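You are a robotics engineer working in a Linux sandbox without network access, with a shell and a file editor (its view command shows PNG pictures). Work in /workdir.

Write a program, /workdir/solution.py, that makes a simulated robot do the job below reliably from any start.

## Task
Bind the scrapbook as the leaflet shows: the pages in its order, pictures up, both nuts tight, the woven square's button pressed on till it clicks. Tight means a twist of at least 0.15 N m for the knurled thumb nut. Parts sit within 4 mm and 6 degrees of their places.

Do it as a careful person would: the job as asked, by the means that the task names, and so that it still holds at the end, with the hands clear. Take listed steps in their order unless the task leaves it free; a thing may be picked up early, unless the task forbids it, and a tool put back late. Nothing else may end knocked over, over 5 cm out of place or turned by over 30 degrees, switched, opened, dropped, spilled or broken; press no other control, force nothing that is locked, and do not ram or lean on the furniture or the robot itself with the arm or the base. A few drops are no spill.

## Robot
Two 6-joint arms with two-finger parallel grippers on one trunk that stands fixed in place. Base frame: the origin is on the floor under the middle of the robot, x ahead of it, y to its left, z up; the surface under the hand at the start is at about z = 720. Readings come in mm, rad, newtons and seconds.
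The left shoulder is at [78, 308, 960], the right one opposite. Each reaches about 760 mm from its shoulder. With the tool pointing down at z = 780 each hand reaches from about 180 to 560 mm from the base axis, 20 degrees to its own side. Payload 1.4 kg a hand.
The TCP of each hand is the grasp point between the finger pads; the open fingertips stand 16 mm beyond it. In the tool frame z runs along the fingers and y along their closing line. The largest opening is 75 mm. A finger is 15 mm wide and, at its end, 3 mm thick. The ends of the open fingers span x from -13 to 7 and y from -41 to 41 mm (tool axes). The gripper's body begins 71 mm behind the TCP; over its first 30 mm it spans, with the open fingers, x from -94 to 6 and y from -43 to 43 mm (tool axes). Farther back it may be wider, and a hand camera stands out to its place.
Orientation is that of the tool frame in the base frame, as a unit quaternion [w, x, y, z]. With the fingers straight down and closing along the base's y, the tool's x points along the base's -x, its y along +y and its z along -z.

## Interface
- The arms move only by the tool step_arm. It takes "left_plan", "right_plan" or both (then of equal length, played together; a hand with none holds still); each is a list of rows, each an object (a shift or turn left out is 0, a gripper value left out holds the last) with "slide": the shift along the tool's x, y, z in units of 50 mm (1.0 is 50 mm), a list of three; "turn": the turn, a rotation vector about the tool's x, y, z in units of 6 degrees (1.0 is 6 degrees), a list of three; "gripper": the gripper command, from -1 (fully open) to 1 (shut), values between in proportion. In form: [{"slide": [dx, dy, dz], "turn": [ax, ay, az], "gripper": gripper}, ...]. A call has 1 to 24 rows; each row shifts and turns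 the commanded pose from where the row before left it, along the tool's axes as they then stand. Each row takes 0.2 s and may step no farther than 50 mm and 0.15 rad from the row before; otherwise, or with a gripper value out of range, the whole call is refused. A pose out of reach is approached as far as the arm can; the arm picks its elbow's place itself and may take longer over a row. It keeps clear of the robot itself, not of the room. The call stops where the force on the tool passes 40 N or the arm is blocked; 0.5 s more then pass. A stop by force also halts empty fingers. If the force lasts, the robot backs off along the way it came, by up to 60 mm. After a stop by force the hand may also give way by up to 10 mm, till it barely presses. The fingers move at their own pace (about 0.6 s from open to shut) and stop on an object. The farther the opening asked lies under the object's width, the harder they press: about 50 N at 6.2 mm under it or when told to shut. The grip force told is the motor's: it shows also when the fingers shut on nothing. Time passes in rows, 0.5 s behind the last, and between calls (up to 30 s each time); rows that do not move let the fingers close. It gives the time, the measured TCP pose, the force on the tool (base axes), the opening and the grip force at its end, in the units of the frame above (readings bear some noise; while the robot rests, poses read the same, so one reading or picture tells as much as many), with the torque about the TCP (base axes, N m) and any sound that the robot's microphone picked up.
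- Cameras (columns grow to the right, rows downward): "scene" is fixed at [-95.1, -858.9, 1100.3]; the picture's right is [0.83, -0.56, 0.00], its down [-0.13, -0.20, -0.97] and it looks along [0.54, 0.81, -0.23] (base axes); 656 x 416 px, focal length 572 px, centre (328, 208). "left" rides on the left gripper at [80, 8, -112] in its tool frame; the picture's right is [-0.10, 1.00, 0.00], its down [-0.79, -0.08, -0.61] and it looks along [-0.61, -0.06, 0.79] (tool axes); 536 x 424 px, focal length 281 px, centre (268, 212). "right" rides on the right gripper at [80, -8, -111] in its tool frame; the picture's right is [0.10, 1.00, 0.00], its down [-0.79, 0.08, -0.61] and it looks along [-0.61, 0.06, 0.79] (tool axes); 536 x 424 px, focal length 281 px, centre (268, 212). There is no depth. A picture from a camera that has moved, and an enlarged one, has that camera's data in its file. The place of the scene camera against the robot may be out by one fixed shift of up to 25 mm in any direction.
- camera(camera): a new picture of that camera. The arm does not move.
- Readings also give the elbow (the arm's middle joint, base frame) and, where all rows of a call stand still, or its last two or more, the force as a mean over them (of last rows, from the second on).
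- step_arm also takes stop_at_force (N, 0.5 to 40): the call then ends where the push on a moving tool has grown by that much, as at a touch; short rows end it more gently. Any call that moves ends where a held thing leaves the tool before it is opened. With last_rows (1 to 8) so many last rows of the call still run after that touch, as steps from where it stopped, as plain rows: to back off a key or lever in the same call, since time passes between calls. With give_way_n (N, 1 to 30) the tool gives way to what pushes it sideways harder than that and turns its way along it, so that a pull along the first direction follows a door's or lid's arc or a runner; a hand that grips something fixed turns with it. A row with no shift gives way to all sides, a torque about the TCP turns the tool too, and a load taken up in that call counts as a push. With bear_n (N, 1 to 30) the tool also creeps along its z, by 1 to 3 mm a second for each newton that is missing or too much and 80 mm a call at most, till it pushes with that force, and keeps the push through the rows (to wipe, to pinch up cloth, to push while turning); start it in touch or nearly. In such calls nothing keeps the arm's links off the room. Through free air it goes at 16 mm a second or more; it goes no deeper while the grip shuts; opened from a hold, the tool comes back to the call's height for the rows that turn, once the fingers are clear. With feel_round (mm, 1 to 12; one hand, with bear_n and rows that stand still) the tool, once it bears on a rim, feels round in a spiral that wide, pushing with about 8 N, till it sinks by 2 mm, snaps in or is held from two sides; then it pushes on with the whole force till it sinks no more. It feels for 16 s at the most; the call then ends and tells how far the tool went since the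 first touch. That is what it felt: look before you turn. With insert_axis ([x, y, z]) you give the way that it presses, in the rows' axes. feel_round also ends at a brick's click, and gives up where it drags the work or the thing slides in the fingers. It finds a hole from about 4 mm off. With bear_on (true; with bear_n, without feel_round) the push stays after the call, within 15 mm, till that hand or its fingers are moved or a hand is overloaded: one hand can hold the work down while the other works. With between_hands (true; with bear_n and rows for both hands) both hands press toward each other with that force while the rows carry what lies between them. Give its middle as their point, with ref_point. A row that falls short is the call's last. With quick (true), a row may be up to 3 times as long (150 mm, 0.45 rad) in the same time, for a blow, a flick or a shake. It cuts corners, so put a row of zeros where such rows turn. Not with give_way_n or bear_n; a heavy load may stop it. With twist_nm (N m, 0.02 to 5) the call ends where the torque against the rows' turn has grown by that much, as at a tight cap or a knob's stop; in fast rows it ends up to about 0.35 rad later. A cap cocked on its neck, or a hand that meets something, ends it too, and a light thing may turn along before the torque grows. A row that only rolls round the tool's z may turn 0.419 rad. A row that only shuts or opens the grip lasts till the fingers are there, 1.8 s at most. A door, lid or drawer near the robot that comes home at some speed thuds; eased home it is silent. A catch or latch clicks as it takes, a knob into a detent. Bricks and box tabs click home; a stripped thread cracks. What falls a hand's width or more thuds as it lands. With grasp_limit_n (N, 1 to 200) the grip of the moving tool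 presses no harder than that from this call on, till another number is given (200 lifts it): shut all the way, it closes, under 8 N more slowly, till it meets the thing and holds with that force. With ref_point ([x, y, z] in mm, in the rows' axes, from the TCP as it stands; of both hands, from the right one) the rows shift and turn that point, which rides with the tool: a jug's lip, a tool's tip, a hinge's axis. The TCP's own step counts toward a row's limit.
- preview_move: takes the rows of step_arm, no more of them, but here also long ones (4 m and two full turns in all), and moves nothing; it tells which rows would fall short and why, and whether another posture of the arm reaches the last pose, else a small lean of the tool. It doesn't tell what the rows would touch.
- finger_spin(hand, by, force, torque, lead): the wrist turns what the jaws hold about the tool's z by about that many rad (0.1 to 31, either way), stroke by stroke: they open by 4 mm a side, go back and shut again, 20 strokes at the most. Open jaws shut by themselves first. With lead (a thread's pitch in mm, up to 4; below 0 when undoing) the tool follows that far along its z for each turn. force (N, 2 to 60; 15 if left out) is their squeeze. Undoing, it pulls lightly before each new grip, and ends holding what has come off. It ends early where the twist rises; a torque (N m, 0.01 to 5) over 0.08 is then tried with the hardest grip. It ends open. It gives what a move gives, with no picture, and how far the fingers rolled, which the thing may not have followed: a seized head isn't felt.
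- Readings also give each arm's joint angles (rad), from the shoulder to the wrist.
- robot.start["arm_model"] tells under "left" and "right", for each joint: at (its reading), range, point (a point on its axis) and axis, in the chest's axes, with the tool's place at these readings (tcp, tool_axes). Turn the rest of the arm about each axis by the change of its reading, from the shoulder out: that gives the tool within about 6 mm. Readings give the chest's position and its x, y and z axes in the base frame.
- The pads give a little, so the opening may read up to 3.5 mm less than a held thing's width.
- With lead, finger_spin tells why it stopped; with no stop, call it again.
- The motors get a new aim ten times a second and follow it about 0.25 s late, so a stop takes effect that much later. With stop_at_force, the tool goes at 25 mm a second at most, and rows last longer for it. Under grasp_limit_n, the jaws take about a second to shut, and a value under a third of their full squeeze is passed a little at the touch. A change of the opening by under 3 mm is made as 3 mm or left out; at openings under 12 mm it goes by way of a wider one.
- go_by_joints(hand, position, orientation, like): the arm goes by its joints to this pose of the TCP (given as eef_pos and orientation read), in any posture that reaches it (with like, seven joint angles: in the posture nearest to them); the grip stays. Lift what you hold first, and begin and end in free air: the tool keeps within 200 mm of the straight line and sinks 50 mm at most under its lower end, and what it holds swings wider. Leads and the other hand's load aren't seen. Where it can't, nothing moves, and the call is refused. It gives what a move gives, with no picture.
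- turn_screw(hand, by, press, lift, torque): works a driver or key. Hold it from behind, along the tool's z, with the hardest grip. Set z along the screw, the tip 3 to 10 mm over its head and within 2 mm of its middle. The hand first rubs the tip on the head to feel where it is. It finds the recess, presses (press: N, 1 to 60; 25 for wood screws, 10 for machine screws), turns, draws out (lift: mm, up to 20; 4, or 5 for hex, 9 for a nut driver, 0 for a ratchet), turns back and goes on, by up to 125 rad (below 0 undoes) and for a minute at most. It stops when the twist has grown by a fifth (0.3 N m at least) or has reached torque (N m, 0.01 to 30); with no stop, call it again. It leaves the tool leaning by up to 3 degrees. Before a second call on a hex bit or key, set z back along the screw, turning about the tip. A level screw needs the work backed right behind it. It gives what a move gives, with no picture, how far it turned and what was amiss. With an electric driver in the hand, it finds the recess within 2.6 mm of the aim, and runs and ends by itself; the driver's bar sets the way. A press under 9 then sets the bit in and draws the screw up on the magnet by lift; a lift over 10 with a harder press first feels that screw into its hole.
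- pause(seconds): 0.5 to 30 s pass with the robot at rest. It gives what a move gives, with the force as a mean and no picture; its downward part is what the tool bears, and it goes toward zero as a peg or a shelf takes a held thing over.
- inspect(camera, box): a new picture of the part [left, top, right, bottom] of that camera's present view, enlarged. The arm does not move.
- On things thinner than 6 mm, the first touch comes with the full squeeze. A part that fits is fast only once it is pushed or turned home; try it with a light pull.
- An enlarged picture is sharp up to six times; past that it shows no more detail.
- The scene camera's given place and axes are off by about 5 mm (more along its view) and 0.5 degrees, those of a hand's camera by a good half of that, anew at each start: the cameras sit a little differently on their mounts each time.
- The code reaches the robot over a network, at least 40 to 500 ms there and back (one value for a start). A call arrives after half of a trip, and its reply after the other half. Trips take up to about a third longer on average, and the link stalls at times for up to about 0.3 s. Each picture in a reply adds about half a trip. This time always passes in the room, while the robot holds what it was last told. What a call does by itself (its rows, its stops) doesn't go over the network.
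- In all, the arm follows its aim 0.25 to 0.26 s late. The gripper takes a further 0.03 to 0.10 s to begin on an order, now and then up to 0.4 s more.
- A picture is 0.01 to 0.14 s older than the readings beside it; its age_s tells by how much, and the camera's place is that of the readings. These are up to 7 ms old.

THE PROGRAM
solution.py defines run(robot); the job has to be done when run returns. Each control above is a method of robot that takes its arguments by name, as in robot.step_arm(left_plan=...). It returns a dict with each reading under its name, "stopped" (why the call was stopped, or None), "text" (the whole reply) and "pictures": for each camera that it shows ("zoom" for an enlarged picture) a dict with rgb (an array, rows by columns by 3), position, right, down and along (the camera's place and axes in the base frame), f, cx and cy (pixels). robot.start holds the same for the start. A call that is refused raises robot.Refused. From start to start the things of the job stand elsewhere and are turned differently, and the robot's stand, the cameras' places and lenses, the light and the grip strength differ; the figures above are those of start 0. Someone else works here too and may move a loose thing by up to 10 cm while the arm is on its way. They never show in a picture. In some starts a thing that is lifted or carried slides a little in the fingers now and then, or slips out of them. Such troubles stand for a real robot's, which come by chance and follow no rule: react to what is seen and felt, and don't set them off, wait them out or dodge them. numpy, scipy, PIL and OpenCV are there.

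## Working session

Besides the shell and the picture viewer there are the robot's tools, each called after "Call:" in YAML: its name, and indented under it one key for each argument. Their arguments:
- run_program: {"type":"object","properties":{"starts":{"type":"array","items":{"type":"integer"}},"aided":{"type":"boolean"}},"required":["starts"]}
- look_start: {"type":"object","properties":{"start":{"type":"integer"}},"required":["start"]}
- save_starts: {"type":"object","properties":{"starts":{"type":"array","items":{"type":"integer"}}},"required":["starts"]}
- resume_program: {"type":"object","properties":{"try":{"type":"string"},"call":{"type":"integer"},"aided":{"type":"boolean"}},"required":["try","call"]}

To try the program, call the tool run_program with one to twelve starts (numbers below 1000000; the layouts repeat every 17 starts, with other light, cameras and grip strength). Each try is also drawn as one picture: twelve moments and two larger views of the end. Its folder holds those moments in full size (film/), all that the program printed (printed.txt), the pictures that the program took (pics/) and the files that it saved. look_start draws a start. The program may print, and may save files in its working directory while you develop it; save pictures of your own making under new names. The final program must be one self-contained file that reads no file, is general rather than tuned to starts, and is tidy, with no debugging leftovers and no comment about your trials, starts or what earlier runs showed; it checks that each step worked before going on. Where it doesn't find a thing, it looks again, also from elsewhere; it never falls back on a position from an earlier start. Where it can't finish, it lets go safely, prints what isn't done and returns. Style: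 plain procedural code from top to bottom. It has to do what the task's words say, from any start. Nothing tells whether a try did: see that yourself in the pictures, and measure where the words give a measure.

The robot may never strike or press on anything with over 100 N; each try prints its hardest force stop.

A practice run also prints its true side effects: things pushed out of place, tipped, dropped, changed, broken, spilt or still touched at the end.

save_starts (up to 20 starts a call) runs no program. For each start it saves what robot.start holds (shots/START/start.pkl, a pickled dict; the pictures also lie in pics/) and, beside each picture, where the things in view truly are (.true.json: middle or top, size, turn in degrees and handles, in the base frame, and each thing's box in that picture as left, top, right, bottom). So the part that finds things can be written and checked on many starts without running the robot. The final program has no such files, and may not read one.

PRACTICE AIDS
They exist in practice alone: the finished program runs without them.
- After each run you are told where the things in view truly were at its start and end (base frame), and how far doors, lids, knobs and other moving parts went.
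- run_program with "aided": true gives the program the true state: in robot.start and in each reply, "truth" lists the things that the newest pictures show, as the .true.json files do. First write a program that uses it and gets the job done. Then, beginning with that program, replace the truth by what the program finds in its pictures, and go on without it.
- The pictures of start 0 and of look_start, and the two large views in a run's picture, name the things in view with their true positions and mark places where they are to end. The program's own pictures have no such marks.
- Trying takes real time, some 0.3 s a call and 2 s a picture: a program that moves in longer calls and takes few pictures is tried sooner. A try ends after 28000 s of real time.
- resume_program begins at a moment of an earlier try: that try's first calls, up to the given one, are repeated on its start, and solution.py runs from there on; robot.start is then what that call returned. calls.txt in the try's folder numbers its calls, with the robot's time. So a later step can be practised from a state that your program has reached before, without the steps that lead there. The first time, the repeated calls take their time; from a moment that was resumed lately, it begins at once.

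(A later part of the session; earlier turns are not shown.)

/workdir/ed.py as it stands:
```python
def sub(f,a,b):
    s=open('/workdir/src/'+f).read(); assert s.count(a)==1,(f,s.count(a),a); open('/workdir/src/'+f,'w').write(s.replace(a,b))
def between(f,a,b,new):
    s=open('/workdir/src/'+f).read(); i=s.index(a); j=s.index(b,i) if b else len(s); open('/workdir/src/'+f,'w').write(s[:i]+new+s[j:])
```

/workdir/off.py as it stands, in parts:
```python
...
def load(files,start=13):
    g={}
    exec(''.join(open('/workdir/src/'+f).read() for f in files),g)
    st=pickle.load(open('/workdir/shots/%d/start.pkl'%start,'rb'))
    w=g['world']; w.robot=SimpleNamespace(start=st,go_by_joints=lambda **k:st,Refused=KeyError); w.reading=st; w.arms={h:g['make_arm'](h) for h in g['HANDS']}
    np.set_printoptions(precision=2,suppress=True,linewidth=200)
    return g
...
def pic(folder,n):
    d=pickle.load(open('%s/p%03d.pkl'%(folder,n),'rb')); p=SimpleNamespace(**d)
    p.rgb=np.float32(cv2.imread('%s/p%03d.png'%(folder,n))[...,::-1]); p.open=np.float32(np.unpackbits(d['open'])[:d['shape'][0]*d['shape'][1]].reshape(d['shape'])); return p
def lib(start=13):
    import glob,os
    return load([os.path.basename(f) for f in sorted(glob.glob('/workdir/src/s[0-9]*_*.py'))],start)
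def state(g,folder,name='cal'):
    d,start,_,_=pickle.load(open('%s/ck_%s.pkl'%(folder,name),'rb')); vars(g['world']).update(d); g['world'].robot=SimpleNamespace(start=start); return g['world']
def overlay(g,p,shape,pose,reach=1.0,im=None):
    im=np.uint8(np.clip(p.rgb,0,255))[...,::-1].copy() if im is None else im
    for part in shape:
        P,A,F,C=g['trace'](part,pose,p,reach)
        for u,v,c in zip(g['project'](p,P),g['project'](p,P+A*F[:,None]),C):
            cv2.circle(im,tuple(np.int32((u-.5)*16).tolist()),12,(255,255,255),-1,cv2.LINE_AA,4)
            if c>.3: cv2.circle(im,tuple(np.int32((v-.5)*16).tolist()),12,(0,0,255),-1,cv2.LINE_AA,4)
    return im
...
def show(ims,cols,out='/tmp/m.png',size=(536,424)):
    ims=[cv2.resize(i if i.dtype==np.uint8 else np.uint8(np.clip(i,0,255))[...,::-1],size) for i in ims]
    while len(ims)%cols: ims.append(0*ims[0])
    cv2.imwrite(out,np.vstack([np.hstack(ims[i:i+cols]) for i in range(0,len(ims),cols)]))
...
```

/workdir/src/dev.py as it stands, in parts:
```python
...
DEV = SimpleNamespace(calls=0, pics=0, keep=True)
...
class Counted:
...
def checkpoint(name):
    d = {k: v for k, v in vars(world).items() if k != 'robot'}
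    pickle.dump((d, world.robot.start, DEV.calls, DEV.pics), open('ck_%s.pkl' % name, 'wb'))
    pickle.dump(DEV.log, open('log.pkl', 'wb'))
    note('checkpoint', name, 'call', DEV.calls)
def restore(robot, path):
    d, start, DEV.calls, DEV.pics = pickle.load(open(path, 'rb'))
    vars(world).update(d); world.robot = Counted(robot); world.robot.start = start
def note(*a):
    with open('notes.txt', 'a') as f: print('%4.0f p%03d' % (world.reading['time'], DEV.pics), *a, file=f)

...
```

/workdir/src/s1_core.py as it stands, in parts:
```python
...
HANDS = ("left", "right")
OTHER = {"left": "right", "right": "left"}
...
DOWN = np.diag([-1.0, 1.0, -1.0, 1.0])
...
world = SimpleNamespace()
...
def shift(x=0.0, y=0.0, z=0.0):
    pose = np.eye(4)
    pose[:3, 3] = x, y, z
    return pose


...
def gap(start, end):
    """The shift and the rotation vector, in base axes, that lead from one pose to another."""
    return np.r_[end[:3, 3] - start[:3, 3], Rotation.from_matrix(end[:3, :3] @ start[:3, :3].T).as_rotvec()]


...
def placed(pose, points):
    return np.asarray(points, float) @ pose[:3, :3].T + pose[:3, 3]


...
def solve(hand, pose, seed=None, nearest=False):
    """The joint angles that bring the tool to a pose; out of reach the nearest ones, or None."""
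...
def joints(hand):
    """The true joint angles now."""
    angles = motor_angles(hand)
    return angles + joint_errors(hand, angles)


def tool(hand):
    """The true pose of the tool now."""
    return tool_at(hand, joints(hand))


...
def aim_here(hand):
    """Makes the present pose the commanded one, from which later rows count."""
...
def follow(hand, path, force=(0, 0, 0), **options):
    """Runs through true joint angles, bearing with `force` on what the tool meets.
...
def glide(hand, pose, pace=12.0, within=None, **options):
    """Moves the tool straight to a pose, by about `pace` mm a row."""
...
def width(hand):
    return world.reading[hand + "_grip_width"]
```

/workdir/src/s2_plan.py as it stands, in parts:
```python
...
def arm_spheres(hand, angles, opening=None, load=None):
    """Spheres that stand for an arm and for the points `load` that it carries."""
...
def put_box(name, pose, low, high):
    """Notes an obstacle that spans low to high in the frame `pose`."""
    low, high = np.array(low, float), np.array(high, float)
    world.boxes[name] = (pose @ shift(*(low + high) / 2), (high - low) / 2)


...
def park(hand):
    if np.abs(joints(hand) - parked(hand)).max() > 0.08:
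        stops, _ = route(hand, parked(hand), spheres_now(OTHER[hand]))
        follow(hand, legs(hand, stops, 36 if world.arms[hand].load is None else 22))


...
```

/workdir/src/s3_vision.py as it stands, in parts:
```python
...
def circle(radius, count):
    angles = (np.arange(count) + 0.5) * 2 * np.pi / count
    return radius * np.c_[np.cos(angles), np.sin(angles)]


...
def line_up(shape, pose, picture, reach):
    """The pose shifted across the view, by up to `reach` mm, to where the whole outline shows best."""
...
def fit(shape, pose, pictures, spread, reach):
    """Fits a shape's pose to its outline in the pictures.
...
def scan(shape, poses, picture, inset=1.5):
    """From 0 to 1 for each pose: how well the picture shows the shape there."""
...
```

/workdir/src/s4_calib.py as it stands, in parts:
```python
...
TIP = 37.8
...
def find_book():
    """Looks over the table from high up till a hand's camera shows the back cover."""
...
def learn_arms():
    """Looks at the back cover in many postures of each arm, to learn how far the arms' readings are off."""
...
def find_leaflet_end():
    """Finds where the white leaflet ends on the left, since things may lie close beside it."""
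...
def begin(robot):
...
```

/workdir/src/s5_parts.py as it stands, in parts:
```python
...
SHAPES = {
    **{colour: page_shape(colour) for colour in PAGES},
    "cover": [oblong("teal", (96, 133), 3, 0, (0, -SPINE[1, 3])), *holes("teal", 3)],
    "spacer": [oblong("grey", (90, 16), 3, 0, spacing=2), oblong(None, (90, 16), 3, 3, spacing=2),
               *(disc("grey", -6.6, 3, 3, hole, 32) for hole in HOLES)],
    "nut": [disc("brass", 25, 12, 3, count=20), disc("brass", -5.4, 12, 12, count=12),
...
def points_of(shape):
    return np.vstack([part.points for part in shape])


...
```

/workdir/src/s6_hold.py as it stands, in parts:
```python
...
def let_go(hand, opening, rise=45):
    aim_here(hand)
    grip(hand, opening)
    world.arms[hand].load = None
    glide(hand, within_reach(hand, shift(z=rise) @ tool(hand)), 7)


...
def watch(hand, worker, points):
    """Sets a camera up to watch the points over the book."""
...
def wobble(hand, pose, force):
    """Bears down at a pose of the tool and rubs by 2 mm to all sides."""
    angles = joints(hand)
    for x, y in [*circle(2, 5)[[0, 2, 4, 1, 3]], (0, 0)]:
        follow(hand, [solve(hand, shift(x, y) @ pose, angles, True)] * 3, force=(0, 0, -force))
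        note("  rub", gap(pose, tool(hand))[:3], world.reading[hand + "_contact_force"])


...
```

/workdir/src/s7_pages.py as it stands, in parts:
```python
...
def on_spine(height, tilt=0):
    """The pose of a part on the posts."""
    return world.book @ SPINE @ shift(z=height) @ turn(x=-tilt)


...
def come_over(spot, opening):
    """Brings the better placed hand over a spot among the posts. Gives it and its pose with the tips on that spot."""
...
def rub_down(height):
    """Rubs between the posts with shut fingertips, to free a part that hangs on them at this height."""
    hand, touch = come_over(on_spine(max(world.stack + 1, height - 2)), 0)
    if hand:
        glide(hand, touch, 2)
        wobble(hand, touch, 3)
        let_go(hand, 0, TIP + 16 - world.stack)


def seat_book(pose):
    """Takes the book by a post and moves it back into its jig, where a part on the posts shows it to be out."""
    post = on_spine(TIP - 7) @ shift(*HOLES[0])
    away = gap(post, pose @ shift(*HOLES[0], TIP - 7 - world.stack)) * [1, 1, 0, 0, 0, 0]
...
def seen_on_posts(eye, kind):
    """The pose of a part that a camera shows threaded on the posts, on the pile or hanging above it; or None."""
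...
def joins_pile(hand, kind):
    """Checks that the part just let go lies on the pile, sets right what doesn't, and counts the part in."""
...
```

```bash
cd /workdir && cat src/t_cal.py src/t_full.py src/t_tumble.py mkdev.sh mk.sh; cat cks.txt; ls runs/043_start158/film; grep -n "^TIP\|^HOLES\|^SPINE\|^BOOK\|^POST" -A2 src/s4_calib.py
```

```text
def run(robot):
    t=_time.process_time()
    begin(Counted(robot))
    print('book',find_book(),world.book[:3,3],heading(world.book))
    pics=learn_arms()
    print(world.book[:3,3],heading(world.book),'rms',np.sqrt((world.misses**2).mean(0)),len(world.sightings),'cpu %.0f'%(_time.process_time()-t))
    for h in HANDS:
        e=world.arms[h].errors; print(h,np.degrees(e[:6]),e[6:9]*1e3,e[9:12],np.degrees(e[12:]))
    for h,pts in (('left',[(-60,280),(40,215),(170,280),(-130,90)]),('right',[(-60,-225),(60,-225),(-130,-80),(90,-100)])):
        park(OTHER[h])
        for x,y in pts:
            t=placed(world.book,[x,y,0 if y>-200 else 90]); v=[(a,e) for a,e in viewpoints(h,t,(270,))]
            v.sort(key=lambda r:-r[1][2]+80*norm(r[0][4:]-[1.57,0])+(0 if y>-200 else 1.0*r[1][0]))
            if v and travel(h,v[0][0]): take(h); take(h,t+np.array([[70,70,0],[-70,70,0],[70,-70,0],[-70,-70,0]]))
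    checkpoint('cal')
_bind, _run, _find_leaflet_end = bind, run, find_leaflet_end
def bind(kind, *a):
    ok = _bind(kind, *a); DEV.step = getattr(DEV, 'step', 0) + 1
    checkpoint('%02d%s' % (DEV.step, kind))
    return ok
def find_leaflet_end():
    DEV.keep = True; _find_leaflet_end(); checkpoint('00cal')
def run(robot):
    DEV.keep = False
    _run(Counted(robot))
    print('t %.0f' % world.reading['time'], 'calls', DEV.calls)
exec(open('/workdir/src/inject.py').read())
class Got(Exception): pass
def bring_over(hand, kind, seat):
    if not holds(hand): return False
    raise Got(hand)
def throw(hand, dice):
    for _ in range(400):
        x, y = dice.uniform(-150, 150), dice.uniform(-150, 300)
        spot = world.book @ shift(x, y, -BOOK_HEIGHT) @ turn(z=dice.uniform(-130, 130))
        c = clearance(spot[None, :3, 3] + [0, 0, 8])[0]
        if not (10 < c < 22 or 10 < c and dice.random() < 0.1): continue
        pose = astride(spot, dice.uniform(18, 60), dice.choice([-37, -37, -20, 46]))
        if suits(hand, pose, 40) > 0.2 and travel(hand, solve(hand, shift(z=30) @ pose)):
            glide(hand, pose, 6); note('THROW', x, y); let_go(hand, 40)
            return pose[:3, 3]
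    set_down(hand); return world.astray
def trial(kind, astray):
    global _astray
    t = world.reading['time']; first = [astray]
    def fetch(kind):
        if first: world.astray = first.pop()
        return take_round(kind)
    try:
        bind(kind, fetch, lambda hand, kind: bring_over(hand, kind, None), None)
        print(kind, 'LOST', int(t), end='; ')
    except Got as got:
        take(got.args[0]); note('GOT', kind, truth(kind))
        print(kind, 'ok', int(t), int(world.reading['time'] - t), end='; ')
        return got.args[0]
def run(robot):
    now = robot.start
    if now['time'] > 5:
        resume(robot); world.sounds = ''; world.reading = now; world.leaflet_end = getattr(world, 'leaflet_end', 200); world.astray = None
        for hand in HANDS:
            arm = world.arms[hand]; arm.opening, arm.load, arm.grasped = width(hand), None, 0; aim_here(hand)
    else:
        DEV.keep = False; begin(Counted(robot)); find_book(); learn_arms(); DEV.keep = True; find_leaflet_end(); checkpoint('00cal')
    dice = np.random.default_rng(int(re.search(r'start(\d+)', os.getcwd()).group(1)))
    for kind in ('nut', 'button')[:1]:
        astray = None
        for count in range(ROUNDS):
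            hand = trial(kind, astray)
            if hand is None: break
            astray = throw(hand, dice)
    for hand in HANDS: park(hand)
ROUNDS = 1
#!/bin/bash
# test builds load their harness from other files, so that they can never stand for the finished program
cd /workdir; cat $(ls src/s[0-9]*_*.py | LC_ALL=C sort) > solution.py
echo "exec(open('/workdir/src/dev.py').read() + open('/workdir/src/$1').read())" >> solution.py; python3 -m py_compile solution.py
#!/bin/bash
cd /workdir; cat $(ls src/s[0-9]*_*.py | LC_ALL=C sort) src/dev.py src/$1 > solution.py; python3 -m py_compile solution.py
/workdir/runs/036_start152/ck_12nut.pkl
/workdir/runs/034_start133/ck_12nut.pkl
00_0s.png
01_48s.png
02_81s.png
03_137s.png
04_189s.png
05_244s.png
06_341s.png
07_423s.png
08_590s.png
09_817s.png
10_909s.png
11_1015s.png
4:BOOK_HEIGHT = 18.0
5:HOLES = [(-28, 0), (28, 0)]
6:SPINE = shift(y=52.2)  # midway between the posts, in the book's frame
7:TIP = 37.8
8-RACK_TOP = 7.0
9-LEAFLET = shift(154, 0, -BOOK_HEIGHT) @ turn(y=26)  # its foot in the book's frame, with z up its face
--
11:BOOK = [BACK_COVER, oblong("wood", (110.2, 147.2), -4.7, -17.3, corner=23),
12-        portion(oblong("wood", (110.2, 147.2), 0.85, -17.3, spacing=2), lambda x, y: (abs(x) > 39) & (abs(y) > 57.5)),
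13-        *(rod("thread", 5, 36.5, 28.5, np.add(hole, SPINE[:2, 3])) for hole in HOLES)]
```

```bash
cd /workdir && cat > src/t_cal.py <<'EOF'
def run(robot):
    DEV.keep = False; begin(Counted(robot)); find_book(); learn_arms(); find_leaflet_end(); checkpoint('00cal')
EOF
./mkdev.sh t_cal.py; grep -n "def begin" -A28 src/s4_calib.py; grep -n "def park" -B2 -A12 src/s2_plan.py; grep -n "def travel" -A26 src/s2_plan.py; grep -n "wobble\|rub_down" src/s*.py; cat src/inject.py
```

```text
144:def begin(robot):
145-    world.robot, world.reading, world.boxes, world.margin = robot, robot.start, {}, 30
146-    world.errors, world.sounds, world.leaflet_end = np.zeros(42), "", 255
147-    world.stack, world.cover, world.nuts, world.astray = 1.6, None, 0, None
148-    world.arms = {hand: make_arm(hand) for hand in HANDS}
149-    for hand in HANDS:
150-        aim_here(hand)
151-    put_box("table", np.eye(4), (150, -900, 600), (1000, 900, TABLE))
152-    put_box("loose things", np.eye(4), (150, -900, 600), (1000, 900, TABLE + 20))
153-    put_box("platform", np.eye(4), (-60, -400, 780), (182, 400, 862))
154-    put_box("pages", np.eye(4), (200, -700, TABLE), (800, 100, 870))
155-
156-
82-
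83-
84:def parked(hand):
85-    side = 1 if hand == "left" else -1
86-    return solve(hand, shift(270, 400 * side, 990) @ turn(z=25 * side) @ turn(y=-10) @ DOWN)
87-
88-
89-def legs(hand, stops, pace):
90-    """Rows of joint angles through the stops, about `pace` mm apart."""
91-    path = []
92-    for start, end in zip(stops, stops[1:]):
93-        size = gap(tool_at(hand, start), tool_at(hand, end))
94-        length = max(norm(size[:3]), 280 * norm(size[3:]), 0.6 * (np.abs(end - start) * LEVER).max())
95-        path += [start + (end - start) * share for share in eased(int(length / pace) + 1)]
96-    return path
--
156-
157-
158:def park(hand):
159-    if np.abs(joints(hand) - parked(hand)).max() > 0.08:
160-        stops, _ = route(hand, parked(hand), spheres_now(OTHER[hand]))
161-        follow(hand, legs(hand, stops, 36 if world.arms[hand].load is None else 22))
162-
163-
164-def make_room(hand, angles):
165-    """Parks the other arm if it stands in the way of this posture."""
166-    if apart(arm_spheres(hand, angles, load=world.arms[hand].load), spheres_now(OTHER[hand])) < 0:
167-        park(OTHER[hand])
168-
169-
170-def viewpoints(hand, target, distances):
134:def travel(hand, goal, opening=None, within=None):
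135-    """Takes an arm to these joint angles on a clear way; the other arm makes room if it has to."""
136-    if goal is None:
137-        return False
138-    arm = world.arms[hand]
139-    make_room(hand, goal)
140-    if within or arm.load is not None:
141-        aim_here(hand)
142-    if opening is not None and opening < arm.opening:
143-        grip(hand, opening)
144-    stops, lack = route(hand, goal, spheres_now(OTHER[hand]))
145-    if lack > 3 and route(hand, goal, arm_spheres(OTHER[hand], parked(OTHER[hand])))[1] < lack - 3:
146-        park(OTHER[hand])
147-        stops, lack = route(hand, goal, spheres_now(OTHER[hand]))
148-    if lack > 0: note("lack", hand, lack)
149-    if lack > world.margin / 2 or not follow(hand, legs(hand, stops, 36 if arm.load is None else 22)):
150-        return False
151-    if opening is not None and opening > arm.opening:
152-        grip(hand, opening)
153-    if within:
154-        settle(hand, goal, within)
155-    return True
156-
157-
158-def park(hand):
159-    if np.abs(joints(hand) - parked(hand)).max() > 0.08:
160-        stops, _ = route(hand, parked(hand), spheres_now(OTHER[hand]))
src/s6_hold.py:177:def wobble(hand, pose, force):
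src/s7_pages.py:27:def rub_down(height):
src/s7_pages.py:32:        wobble(hand, touch, 3)
src/s7_pages.py:82:            rub_down(gap(world.book, pose)[2])
src/s7_pages.py:202:        wobble(hand, holding(hand, rest), 2.5)
import re
DEV.slip = None
_send2 = send
def drop(hand):
    DEV.slip = None
    note('SLIP at', placed(inv(world.book), tool(hand)[:3, 3]))
    if from_above(hand):
        grip(hand, width(hand) + 16); glide(hand, shift(z=12) @ tool(hand), 12)
    else:
        back = line(hand, joints(hand), within_reach(hand, tool(hand) @ shift(z=-55), least=0), 30)
        grip(hand, 20)
        if back: follow(hand, back)
    world.robot.pause(seconds=1); grip(hand, 0)
    return False
def send(hand, aims, opening=None, **options):
    if DEV.slip is None or world.arms[hand].load is None or opening is not None:
        return _send2(hand, aims, opening, **options)
    if len(aims) < DEV.slip:
        DEV.slip -= len(aims)
        return _send2(hand, aims, opening, **options)
    n, DEV.slip = DEV.slip, None
    _send2(hand, aims[:n], **options)
    return drop(hand)
def truth(kind):
    return [(placed(inv(world.book), t['centre']).round(), t['yaw'], t['tilt']) for t in DEV.truth or [] if kind in t['name']]
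_find_stray = find_stray
def find_stray(kind):
    pose = _find_stray(kind)
    note('TRUTH', truth(kind), None if pose is None else placed(inv(world.book) @ pose, middle_of(kind)).round())
    return pose
_find_loose = find_loose
def find_loose(kind):
    pose = _find_loose(kind)
    note('TRUTH', truth(kind), None if pose is None else placed(inv(world.book), pose[:3, 3]).round())
    return pose
```

Call:
run_program:
  starts: [158]
  aided: true

```text
start 158: the program ran to its end; ended at 163 s after 72 calls; force stops 0; side effects: none; picture: runs/044_start158/film.png
truly, at the start (base frame, mm): red scrapbook page middle [516.0, -158.0, 797.0], turned 180.0 degrees; spine spacer middle [485.0, 370.0, 735.0], turned -91.0 degrees; orange scrapbook page middle [348.0, -158.0, 797.0], turned 180.0 degrees; spine spacer middle [485.0, 326.0, 735.0], turned -90.0 degrees; yellow scrapbook page middle [432.0, -158.0, 797.0], turned 180.0 degrees; spine spacer middle [485.0, 282.0, 735.0], turned -89.0 degrees; green scrapbook page middle [474.0, -158.0, 797.0], turned -180.0 degrees; spine spacer middle [485.0, 238.0, 735.0], turned -91.0 degrees; purple scrapbook page middle [390.0, -158.0, 797.0], turned -180.0 degrees; spine spacer middle [485.0, 194.0, 735.0], turned -90.0 degrees; scrapbook front cover middle [555.0, -158.0, 792.0], turned 180.0 degrees; woven square middle [365.0, 346.0, 737.0], turned -83.0 degrees; wooden button middle [374.0, 256.0, 725.0], turned 109.0 degrees; knurled thumb nut middle [550.0, 20.0, 726.0], turned 8.0 degrees; knurled thumb nut middle [364.0, 67.0, 726.0], turned 7.0 degrees; long stem middle [490.0, -448.0, 791.0], turned -90.0 degrees
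truly, at the end (base frame, mm): red scrapbook page middle [516.0, -158.0, 797.0], turned 180.0 degrees; spine spacer middle [485.0, 370.0, 735.0], turned -91.0 degrees; spine spacer middle [485.0, 326.0, 735.0], turned -90.0 degrees; yellow scrapbook page middle [432.0, -158.0, 797.0], turned 180.0 degrees; spine spacer middle [485.0, 282.0, 735.0], turned -89.0 degrees; green scrapbook page middle [474.0, -158.0, 797.0], turned -180.0 degrees; spine spacer middle [485.0, 238.0, 735.0], turned -91.0 degrees; purple scrapbook page middle [390.0, -158.0, 797.0], turned -180.0 degrees; spine spacer middle [485.0, 194.0, 735.0], turned -90.0 degrees; scrapbook front cover middle [555.0, -158.0, 792.0], turned 180.0 degrees; woven square middle [365.0, 346.0, 737.0], turned -83.0 degrees; wooden button middle [374.0, 256.0, 725.0], turned 109.0 degrees; knurled thumb nut middle [550.0, 20.0, 726.0], turned 8.0 degrees; knurled thumb nut middle [364.0, 67.0, 726.0], turned 7.0 degrees; scrapbook back cover middle [445.0, 67.0, 756.0], turned -90.0 degrees; scrapbook leaflet middle [695.0, 61.0, 853.0], turned -91.0 degrees
```

```bash
cd /workdir && cat > src/t_rub.py <<'EOF'
def setup(robot, ck, stack):
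    now = robot.start
    restore(robot, ck); world.sounds = ''; world.reading = now; world.astray = None; world.stack = stack; DEV.keep = True
    put_box("book", world.book, (-48, -80, 0), (48, 67, world.stack))
    for hand in HANDS:
        arm = world.arms[hand]; arm.opening, arm.load, arm.grasped = width(hand), None, 0; aim_here(hand)
def peek(kind='spacer', eye='left'):
    rest = on_spine(world.stack)
    park(OTHER[eye]); watch(eye, np.zeros((0, 4)), placed(rest, points_of(SHAPES[kind])[::5]))
    return seen_on_posts(eye, kind)
def run(robot):
    setup(robot, '/workdir/runs/044_start158/ck_00cal.pkl', 18.0)
    pose = peek()
    height = gap(world.book, pose)[2]
    hand, touch = come_over(on_spine(max(world.stack + 1, height - 2)), 0)
    note('hand', hand, gap(world.book @ DOWN, touch) * [1, 1, 1, 57, 57, 57], world.reading[hand + '_contact_force'])
    eye = OTHER[hand]
    watch(eye, arm_spheres(hand, solve(hand, touch)), placed(pose, points_of(SHAPES['spacer'])[::5]))
    glide(hand, touch, 2)
    note('down', gap(touch, tool(hand))[:3], world.reading[hand + '_contact_force'])
    seen_on_posts(eye, 'spacer')
    angles = joints(hand)
    for x, y in [*circle(2, 5)[[0, 2, 4, 1, 3]], (0, 0)]:
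        follow(hand, [solve(hand, shift(x, y) @ touch, angles, True)] * 3, force=(0, 0, -3))
        note("  rub", x, y, gap(touch, tool(hand))[:3], world.reading[hand + "_contact_force"])
        seen_on_posts(eye, 'spacer')
    let_go(hand, 0, TIP + 16 - world.stack)
    seen_on_posts(eye, 'spacer')
EOF
./mkdev.sh t_rub.py
```

```text
(no output)
```

Call:
resume_program:
  try: "043_start158"
  call: 383
  aided: true

```text
start 158: the program ran to its end; ended at 827 s after 41 calls; force stops 0; side effects: none; picture: runs/045_start158/film.png
truly, at the start (base frame, mm): red scrapbook page middle [516.0, -158.0, 797.0], turned 180.0 degrees; spine spacer middle [485.0, 370.0, 735.0], turned -91.0 degrees; orange scrapbook page middle [348.0, -158.0, 797.0], turned 180.0 degrees; spine spacer middle [485.0, 326.0, 735.0], turned -90.0 degrees; yellow scrapbook page middle [432.0, -158.0, 797.0], turned 180.0 degrees; spine spacer middle [485.0, 282.0, 735.0], turned -89.0 degrees; green scrapbook page middle [474.0, -158.0, 797.0], turned -180.0 degrees; spine spacer middle [485.0, 238.0, 735.0], turned -91.0 degrees; purple scrapbook page middle [390.0, -158.0, 797.0], turned -180.0 degrees; spine spacer middle [485.0, 194.0, 735.0], turned -90.0 degrees; scrapbook front cover middle [555.0, -158.0, 792.0], turned 180.0 degrees; woven square middle [365.0, 346.0, 737.0], turned -83.0 degrees; wooden button middle [374.0, 256.0, 725.0], turned 109.0 degrees; knurled thumb nut middle [550.0, 20.0, 726.0], turned 8.0 degrees; knurled thumb nut middle [364.0, 67.0, 726.0], turned 7.0 degrees; long stem middle [490.0, -448.0, 791.0], turned -90.0 degrees
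truly, at the end (base frame, mm): red scrapbook page middle [445.0, 59.0, 742.0], turned -91.0 degrees; spine spacer middle [485.0, 370.0, 735.0], turned -91.0 degrees; orange scrapbook page middle [445.0, 59.0, 747.0], turned -90.0 degrees; spine spacer middle [444.0, 119.0, 743.0], turned -89.0 degrees; yellow scrapbook page middle [445.0, 59.0, 752.0], turned -90.0 degrees; spine spacer middle [446.0, 118.0, 768.0], turned -90.0 degrees; green scrapbook page middle [444.0, 59.0, 756.0], turned -90.0 degrees; spine spacer middle [446.0, 119.0, 747.0], turned -90.0 degrees; purple scrapbook page middle [390.0, -158.0, 797.0], turned -180.0 degrees; spine spacer middle [444.0, 118.0, 752.0], turned -90.0 degrees; scrapbook front cover middle [555.0, -158.0, 792.0], turned 180.0 degrees; woven square middle [365.0, 346.0, 737.0], turned -83.0 degrees; wooden button middle [374.0, 256.0, 725.0], turned 109.0 degrees; knurled thumb nut middle [550.0, 20.0, 726.0], turned 8.0 degrees; knurled thumb nut middle [364.0, 67.0, 726.0], turned 7.0 degrees; scrapbook back cover middle [445.0, 67.0, 756.0], turned -90.0 degrees
```

```bash
cd /workdir && cat runs/045_start158/notes.txt; ls runs/045_start158
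```

```text
 779 p040   bearings 0.88 left [-16. 154. 215.] [ 1.24 -2.2   1.7  -0.15  0.38 -0.13]
 779 p041 laid 0.90 [ 1.1  -1.44  8.22  1.23 -1.54  0.26]
 791 p042 hand left [-0.39 52.92 41.19  3.7  -9.46 39.69] [-1.5, 0.2, -0.4]
 799 p044   bearings 0.53 right [  26. -226.  211.] [-0.62  0.34 -0.7   0.14  0.01  0.06]
 804 p044 down [ 0.23 -0.42  4.63] [-1.2, 0.5, 3.3]
 804 p045 laid 0.86 [ 0.73  0.17  9.24  1.71  0.45 -0.32]
 807 p046   rub 1.618033988749895 1.1755705045849463 [1.03 1.83 4.07] [-0.9, 0.9, 6.2]
 807 p047 laid 0.86 [ 0.79  0.2   9.25  1.87  0.4  -0.36]
 809 p048   rub -2.0 2.4492935982947064e-16 [ 0.15 -0.99  3.96] [1.1, 0.3, 7.6]
 809 p049 laid 0.87 [ 1.2   0.37  9.46  2.01  0.45 -0.26]
 812 p050   rub 1.6180339887498947 -1.1755705045849467 [1.07 1.08 4.11] [-3.7, 2.2, 5.5]
 812 p051 laid 0.86 [ 1.24  0.28  9.5   2.34  0.41 -0.22]
 814 p052   rub -0.6180339887498947 1.9021130325903073 [0.96 0.99 4.94] [0.1, -0.7, 4.3]
 814 p053 laid 0.84 [ 1.21  0.26  9.59  2.44  0.44 -0.17]
 817 p054   rub -0.6180339887498951 -1.902113032590307 [ 0.05 -0.77  3.7 ] [-2.1, 1.6, 5.8]
 817 p055 laid 0.84 [ 1.25  0.26  9.5   2.53  0.4  -0.19]
 820 p056   rub 0 0 [0.97 0.8  4.09] [-2.5, 1.3, 5.9]
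 820 p057 laid 0.85 [ 1.32  0.17  9.46  2.66  0.44 -0.1 ]
 825 p059 laid 0.76 [-0.59  0.33 -2.69  2.27 -0.45 -0.85]
calls.txt
f040.pkl
f041.pkl
f044.pkl
f045.pkl
f047.pkl
f049.pkl
f051.pkl
f053.pkl
f055.pkl
f057.pkl
f059.pkl
film
film.png
notes.txt
p039.pkl
p039.png
p040.pkl
p040.png
p041.pkl
p041.png
p042.pkl
p042.png
p043.pkl
p043.png
p044.pkl
p044.png
p045.pkl
p045.png
p046.pkl
p046.png
p047.pkl
p047.png
p048.pkl
p048.png
p049.pkl
p049.png
p050.pkl
p050.png
p051.pkl
p051.png
p052.pkl
p052.png
p053.pkl
p053.png
p054.pkl
p054.png
p055.pkl
p055.png
p056.pkl
p056.png
p057.pkl
p057.png
p058.pkl
p058.png
p059.pkl
p059.png
p060.pkl
p060.png
pics
printed.txt
solution.py
```

```bash
cd /workdir && cat > an44.py <<'EOF'
from off import *
g=lib(); w=state(g,'runs/044_start158','00cal'); f='runs/045_start158'; ims=[]
for n in (41,45,57,59):
    p=pic(f,n); shape,start,pp,spread,reach,out=pickle.load(open('%s/f%03d.pkl'%(f,n),'rb')); p.pose=pp[0]
    ims.append(overlay(g,p,shape,out[0])); print(n,out[1],g['scan'](shape,out[0][None],p))
show(ims,2,size=(750,594))
EOF
python3 an44.py
python3 - <<'EOF'
t=open('/workdir/src/t_rub.py').read()
t=t.replace('circle(2, 5)','circle(5, 5)').replace('force=(0, 0, -3)','force=(0, 0, -1)')
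open('/workdir/src/t_rub.py','w').write(t)
EOF
./mkdev.sh t_rub.py
```

```text
41 0.9106529209621993 [0.86]
45 0.8618181818181818 [0.8]
57 0.8472727272727273 [0.8]
59 0.7800687285223368 [0.81]
```

View /tmp/m.png

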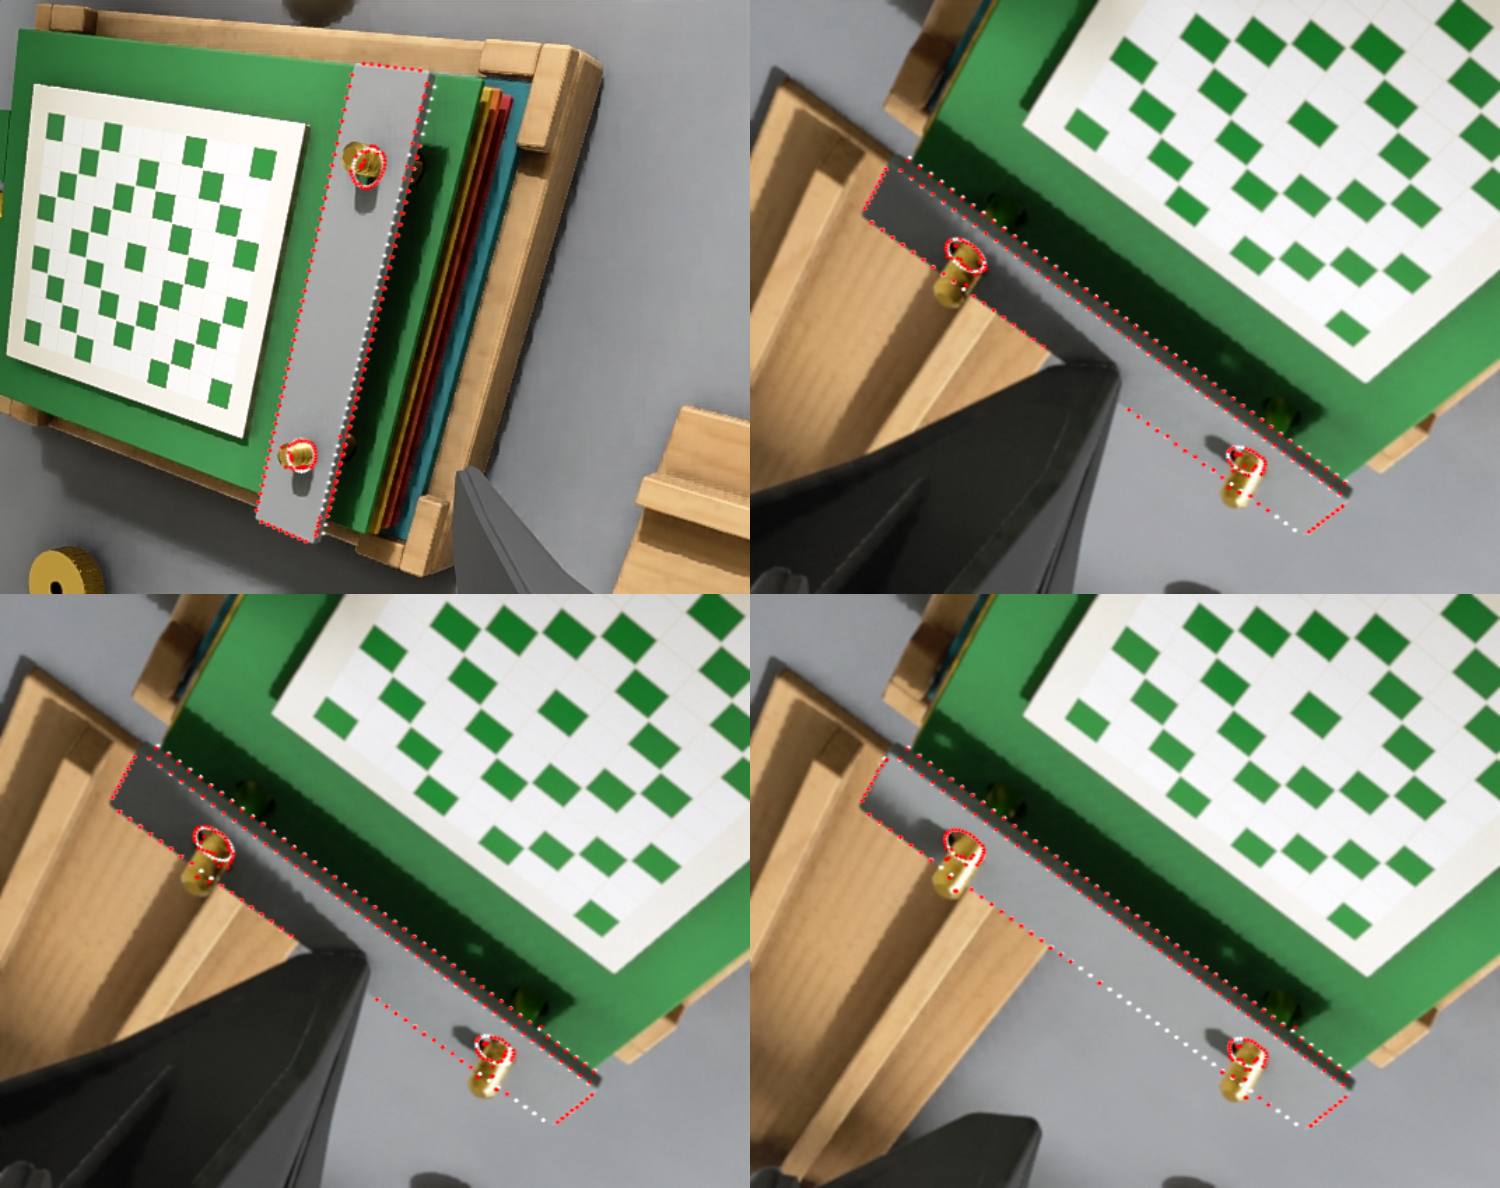

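Call:
resume_program:
  try: "043_start158"
  call: 383
  aided: true

```text
start 158: the program ran to its end; ended at 829 s after 42 calls; force stops 0; side effects: none; picture: runs/046_start158/film.png
truly, at the start (base frame, mm): red scrapbook page middle [516.0, -158.0, 797.0], turned 180.0 degrees; spine spacer middle [485.0, 370.0, 735.0], turned -91.0 degrees; orange scrapbook page middle [348.0, -158.0, 797.0], turned 180.0 degrees; spine spacer middle [485.0, 326.0, 735.0], turned -90.0 degrees; yellow scrapbook page middle [432.0, -158.0, 797.0], turned 180.0 degrees; spine spacer middle [485.0, 282.0, 735.0], turned -89.0 degrees; green scrapbook page middle [474.0, -158.0, 797.0], turned -180.0 degrees; spine spacer middle [485.0, 238.0, 735.0], turned -91.0 degrees; purple scrapbook page middle [390.0, -158.0, 797.0], turned -180.0 degrees; spine spacer middle [485.0, 194.0, 735.0], turned -90.0 degrees; scrapbook front cover middle [555.0, -158.0, 792.0], turned 180.0 degrees; woven square middle [365.0, 346.0, 737.0], turned -83.0 degrees; wooden button middle [374.0, 256.0, 725.0], turned 109.0 degrees; knurled thumb nut middle [550.0, 20.0, 726.0], turned 8.0 degrees; knurled thumb nut middle [364.0, 67.0, 726.0], turned 7.0 degrees; long stem middle [490.0, -448.0, 791.0], turned -90.0 degrees
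truly, at the end (base frame, mm): red scrapbook page middle [444.0, 59.0, 742.0], turned -91.0 degrees; spine spacer middle [485.0, 370.0, 735.0], turned -91.0 degrees; orange scrapbook page middle [445.0, 59.0, 747.0], turned -90.0 degrees; spine spacer middle [444.0, 119.0, 743.0], turned -89.0 degrees; yellow scrapbook page middle [445.0, 59.0, 752.0], turned -90.0 degrees; spine spacer middle [446.0, 118.0, 768.0], turned -90.0 degrees; green scrapbook page middle [444.0, 59.0, 756.0], turned -90.0 degrees; spine spacer middle [446.0, 119.0, 747.0], turned -90.0 degrees; purple scrapbook page middle [390.0, -158.0, 797.0], turned -180.0 degrees; spine spacer middle [444.0, 118.0, 752.0], turned -90.0 degrees; scrapbook front cover middle [555.0, -158.0, 792.0], turned 180.0 degrees; woven square middle [365.0, 346.0, 737.0], turned -83.0 degrees; wooden button middle [374.0, 256.0, 725.0], turned 109.0 degrees; knurled thumb nut middle [550.0, 20.0, 726.0], turned 8.0 degrees; knurled thumb nut middle [364.0, 67.0, 726.0], turned 7.0 degrees; scrapbook back cover middle [445.0, 67.0, 756.0], turned -90.0 degrees
```

```bash
cd /workdir && cat runs/046_start158/notes.txt
```

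```text
 779 p040   bearings 0.87 left [-17. 153. 213.] [ 0.97 -2.16  1.61 -0.08  0.37 -0.15]
 779 p041 laid 0.91 [ 1.06 -0.47  9.88  2.   -0.35 -0.42]
 792 p042 hand left [-0.39 52.92 42.85  3.7  -9.46 39.69] [-1.0, -0.3, 0.2]
 802 p044   bearings 0.54 right [  26. -227.  211.] [-0.31  0.39 -0.68  0.01  0.06  0.05]
 806 p044 down [ 0.15 -0.98  2.93] [-0.3, 1.5, 4.7]
 806 p045 laid 0.87 [ 0.54  0.14  9.53  1.92  0.38 -0.26]
 809 p046   rub 4.045084971874737 2.938926261462366 [1.23 1.71 2.88] [-4.0, 0.5, 2.2]
 809 p047 laid 0.85 [ 0.61  0.04  9.55  1.91  0.41 -0.13]
 811 p048   rub -5.0 6.123233995736766e-16 [ 0.15 -0.96  3.86] [3.3, -0.5, 3.0]
 811 p049 laid 0.87 [ 0.58  0.03  9.56  1.96  0.38 -0.23]
 814 p050   rub 4.045084971874736 -2.938926261462367 [ 0.57 -0.99  3.11] [-1.8, 1.8, 3.6]
 814 p051 laid 0.87 [ 0.65 -0.02  9.63  2.11  0.37 -0.18]
 817 p052   rub -1.5450849718747368 4.755282581475768 [1.23 1.69 4.18] [2.1, -2.1, 2.2]
 817 p053 laid 0.85 [ 0.64  0.04  9.54 -0.1   0.35 -0.17]
 819 p054   rub -1.5450849718747377 -4.755282581475767 [-0.01 -1.5   3.08] [-1.4, 2.9, 3.5]
 819 p055 laid 0.84 [ 0.66 -0.17  9.62  2.68  0.37 -0.19]
 822 p056   rub 0 0 [0.97 0.81 3.02] [0.5, -0.7, 4.2]
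 822 p057 laid 0.85 [ 0.59 -0.13  9.61  2.78  0.41  0.04]
 828 p059 laid 0.76 [ 0.5  -0.12  9.66  3.6   0.28  0.01]
```

```bash
cd /workdir && python3 - <<'EOF'
t=open('/workdir/src/t_rub.py').read()
t=t[:t.index('def run(robot)')]+'''def run(robot):
    setup(robot, '/workdir/runs/044_start158/ck_00cal.pkl', 18.0)
    pose = peek()
    height = gap(world.book, pose)[2]
    hand, touch = come_over(on_spine(height + 3), 0)
    eye = OTHER[hand]
    watch(eye, arm_spheres(hand, solve(hand, touch)), placed(pose, points_of(SHAPES['spacer'])[::5]))
    glide(hand, shift(z=4) @ touch, 2, within=1)
    angles = joints(hand)
    for z in np.arange(3, -6, -1.0):
        follow(hand, [solve(hand, shift(x, y, z) @ touch, angles, True) for x, y in circle(4, 10)])
        note("  rub", z, gap(touch, tool(hand))[:3], world.reading[hand + "_contact_force"])
        seen_on_posts(eye, 'spacer')
    let_go(hand, 0, TIP + 16 - world.stack)
    seen_on_posts(eye, 'spacer')
'''
open('/workdir/src/t_rub.py','w').write(t)
EOF
./mkdev.sh t_rub.py
cat > an45.py <<'EOF'
from off import *
g=lib(); w=state(g,'runs/044_start158','00cal'); w.stack=18.0; f='runs/045_start158'; ims=[]
globals().update({k:g[k] for k in 'on_spine line_up fit scan SHAPES gap'.split()})
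p=pic(f,59); p.pose=pickle.load(open(f+'/f059.pkl','rb'))[2][0]; sh=SHAPES['spacer']; rest=on_spine(18)
for guess in (rest,on_spine(27.6)):
    for st in (line_up(sh,guess,p,5),guess):
        q,s=fit(sh,st,[p],(1,1,3,2,2,1),1.25); print(gap(rest,q)[:3],s,scan(sh,q[None],p))
EOF
python3 an45.py
```

```text
[-0.59  0.34 -2.7 ] 0.7594501718213058 [0.07]
[ 0.54  0.19 -1.34] 0.718213058419244 [0.15]
[ 1.   -0.03  9.63] 0.7766323024054983 [0.81]
[ 1.   -0.15  9.72] 0.7766323024054983 [0.81]
```

Call:
resume_program:
  try: "043_start158"
  call: 383
  aided: true

```text
start 158: the program ran to its end; ended at 848 s after 51 calls; force stops 0; side effects: none; picture: runs/047_start158/film.png
truly, at the start (base frame, mm): red scrapbook page middle [516.0, -158.0, 797.0], turned 180.0 degrees; spine spacer middle [485.0, 370.0, 735.0], turned -91.0 degrees; orange scrapbook page middle [348.0, -158.0, 797.0], turned 180.0 degrees; spine spacer middle [485.0, 326.0, 735.0], turned -90.0 degrees; yellow scrapbook page middle [432.0, -158.0, 797.0], turned 180.0 degrees; spine spacer middle [485.0, 282.0, 735.0], turned -89.0 degrees; green scrapbook page middle [474.0, -158.0, 797.0], turned -180.0 degrees; spine spacer middle [485.0, 238.0, 735.0], turned -91.0 degrees; purple scrapbook page middle [390.0, -158.0, 797.0], turned -180.0 degrees; spine spacer middle [485.0, 194.0, 735.0], turned -90.0 degrees; scrapbook front cover middle [555.0, -158.0, 792.0], turned 180.0 degrees; woven square middle [365.0, 346.0, 737.0], turned -83.0 degrees; wooden button middle [374.0, 256.0, 725.0], turned 109.0 degrees; knurled thumb nut middle [550.0, 20.0, 726.0], turned 8.0 degrees; knurled thumb nut middle [364.0, 67.0, 726.0], turned 7.0 degrees; long stem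 middle [490.0, -448.0, 791.0], turned -90.0 degrees
truly, at the end (base frame, mm): red scrapbook page middle [444.0, 59.0, 742.0], turned -90.0 degrees; spine spacer middle [485.0, 370.0, 735.0], turned -91.0 degrees; orange scrapbook page middle [445.0, 59.0, 747.0], turned -90.0 degrees; spine spacer middle [444.0, 119.0, 743.0], turned -89.0 degrees; yellow scrapbook page middle [445.0, 59.0, 752.0], turned -90.0 degrees; spine spacer middle [446.0, 119.0, 757.0], turned -90.0 degrees; green scrapbook page middle [444.0, 59.0, 756.0], turned -90.0 degrees; spine spacer middle [446.0, 119.0, 747.0], turned -90.0 degrees; purple scrapbook page middle [390.0, -158.0, 797.0], turned -180.0 degrees; scrapbook front cover middle [555.0, -158.0, 792.0], turned 180.0 degrees; woven square middle [365.0, 346.0, 737.0], turned -83.0 degrees; wooden button middle [374.0, 256.0, 725.0], turned 109.0 degrees; knurled thumb nut middle [550.0, 20.0, 726.0], turned 8.0 degrees; knurled thumb nut middle [364.0, 67.0, 726.0], turned 7.0 degrees; scrapbook back cover middle [445.0, 67.0, 756.0], turned -90.0 degrees; scrapbook leaflet middle [695.0, 61.0, 853.0], turned -91.0 degrees
```

```bash
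cd /workdir && cat runs/047_start158/notes.txt
```

```text
 779 p040   bearings 0.87 left [-17. 154. 212.] [ 1.1  -2.24  1.78 -0.03  0.37 -0.17]
 779 p041 laid 0.92 [ 1.04 -0.44  9.78  1.96 -0.39 -0.39]
 803 p044   bearings 0.53 right [  27. -228.  211.] [-0.14  0.18 -0.47  0.21  0.1   0.17]
 810 p044   rub 3.0 [ 4.41 -0.3   2.95] [-0.4, 0.1, -1.1]
 810 p045 laid 0.82 [ 0.78  0.29  9.05  1.95  0.37 -0.39]
 814 p046   rub 2.0 [2.61 0.09 2.12] [-2.5, 0.0, 0.7]
 814 p047 laid 0.76 [ 0.4   0.27 -0.93 -0.18 -0.16 -0.36]
 817 p048   rub 1.0 [4.09 0.08 0.46] [-2.0, 0.3, 0.8]
 817 p049 laid 0.75 [ 0.46  0.3  -0.99 -0.19 -0.19 -0.37]
 822 p050   rub 0.0 [ 2.83 -0.61 -0.56] [-3.1, 1.8, 0.8]
 822 p051 laid 0.74 [ 0.45  0.24 -0.95 -0.14 -0.12 -0.33]
 826 p052   rub -1.0 [ 3.3   0.37 -1.13] [-2.3, 0.8, 0.4]
 826 p053 laid 0.75 [ 0.38  0.16 -1.08 -0.26 -0.19 -0.4 ]
 830 p054   rub -2.0 [ 4.21 -0.01 -1.73] [-4.3, 0.8, 0.4]
 830 p055 laid 0.75 [ 0.38  0.09 -1.06 -0.18 -0.14 -0.38]
 833 p056   rub -3.0 [ 3.06  1.21 -3.34] [-3.0, 1.3, 0.1]
 833 p057 laid 0.73 [ 0.41  0.08 -1.09 -0.28 -0.1  -0.31]
 837 p058   rub -4.0 [ 3.23  0.09 -4.46] [-2.7, 1.5, 0.4]
 837 p059 laid 0.74 [ 0.45  0.03 -1.13 -0.2  -0.07 -0.33]
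 841 p060   rub -5.0 [ 3.11  0.17 -5.07] [-2.3, 0.8, 0.1]
 841 p061 laid 0.75 [ 0.45  0.06 -1.1  -0.25 -0.08 -0.38]
 847 p063 laid 0.79 [ 0.45  0.21 -0.71 -0.05 -0.23 -0.36]
```

```bash
cd /workdir && PYTHONPATH=. python3 - <<'EOF'
from ed import *
sub('s7_pages.py','''    """Rubs between the posts with shut fingertips, to free a part that hangs on them at this height."""
    hand, touch = come_over(on_spine(max(world.stack + 1, height - 2)), 0)
    if hand:
        glide(hand, touch, 2)
        wobble(hand, touch, 3)
''','''    """Rubs between the posts with shut fingertips, to free a part that hangs on them at this height.

    They circle while they sink onto it, since the soft arm can drag it only at a light touch. Then they bear down.
    """
    hand, touch = come_over(on_spine(max(world.stack + 1, height - 2)), 0)
    if hand:
        glide(hand, shift(z=10) @ touch, 2, within=1)
        spiral, angles = np.c_[np.tile(circle(4, 10), (7, 1)), np.linspace(10, 2, 70)], joints(hand)
        follow(hand, [solve(hand, shift(*spot) @ touch, angles, True) for spot in spiral])
        wobble(hand, touch, 3)
''')
t=open('/workdir/src/t_rub.py').read()
t=t[:t.index('def run(robot)')]+'''CASES = {158: ('044_start158/ck_00cal.pkl', 18.0, 'spacer'), 141: ('036_start141/ck_00cal.pkl', 3.45, 'spacer'),
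         127: ('034_start127/ck_00cal.pkl', 25.85, 'cover'), 103: ('048_start103/ck_00cal.pkl', 22.85, 'spacer'),
         107: ('048_start107/ck_00cal.pkl', 22.85, 'spacer'), 116: ('048_start116/ck_00cal.pkl', 25.85, 'cover')}
def run(robot):
    ck, stack, kind = CASES[int(os.getcwd().split('start')[-1])]
    setup(robot, '/workdir/runs/' + ck, stack); world.leaflet_end = getattr(world, 'leaflet_end', 200)
    if kind == 'cover': world.boxes.pop('pages', None)
    peek(kind)
    print(joins_pile('right', kind))
    peek(kind) if False else None
'''
open('/workdir/src/t_rub.py','w').write(t)
EOF
for c in "036_start141 394" "034_start127 857" "032_start103 810" "032_start107 877" "032_start116 978"; do set -- $c; echo $1 $(awk -v t=$2 '$2<=t+1{l=$0} END{print l}' runs/$1/calls.txt); done; grep -c . runs/032_start103/notes.txt; grep -- "----" runs/032_start103/notes.txt runs/032_start107/notes.txt | awk '{print $1,$2,$NF}' | tr '\n' ';'; ./mkdev.sh t_cal.py
```

```text
036_start141 216 394.9 s inspect
034_start127 510 857.5 s inspect
032_start103 402 810.7 s camera
032_start107 434 877.7 s camera
032_start116 528 978.9 s inspect
347
runs/032_start103/notes.txt: 151 red;runs/032_start103/notes.txt: 224 spacer;runs/032_start103/notes.txt: 279 orange;runs/032_start103/notes.txt: 355 spacer;runs/032_start103/notes.txt: 412 yellow;runs/032_start103/notes.txt: 486 spacer;runs/032_start103/notes.txt: 541 green;runs/032_start103/notes.txt: 622 spacer;runs/032_start103/notes.txt: 672 purple;runs/032_start103/notes.txt: 746 spacer;runs/032_start103/notes.txt: 890 cover;runs/032_start103/notes.txt: 989 nut;runs/032_start103/notes.txt:1509 p192 nut;runs/032_start103/notes.txt:2118 p231 square;runs/032_start103/notes.txt:2163 p245 button;runs/032_start107/notes.txt: 170 red;runs/032_start107/notes.txt: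 248 spacer;runs/032_start107/notes.txt: 296 orange;runs/032_start107/notes.txt: 371 spacer;runs/032_start107/notes.txt: 431 yellow;runs/032_start107/notes.txt: 507 spacer;runs/032_start107/notes.txt: 564 green;runs/032_start107/notes.txt: 648 spacer;runs/032_start107/notes.txt: 709 purple;runs/032_start107/notes.txt: 803 spacer;runs/032_start107/notes.txt: 929 cover;runs/032_start107/notes.txt:1039 p160 nut;runs/032_start107/notes.txt:1549 p198 nut;runs/032_start107/notes.txt:1661 p248 nut;runs/032_start107/notes.txt:1672 p266 nut;runs/032_start107/notes.txt:1757 p313 nut;runs/032_start107/notes.txt:1880 p370 nut;
```

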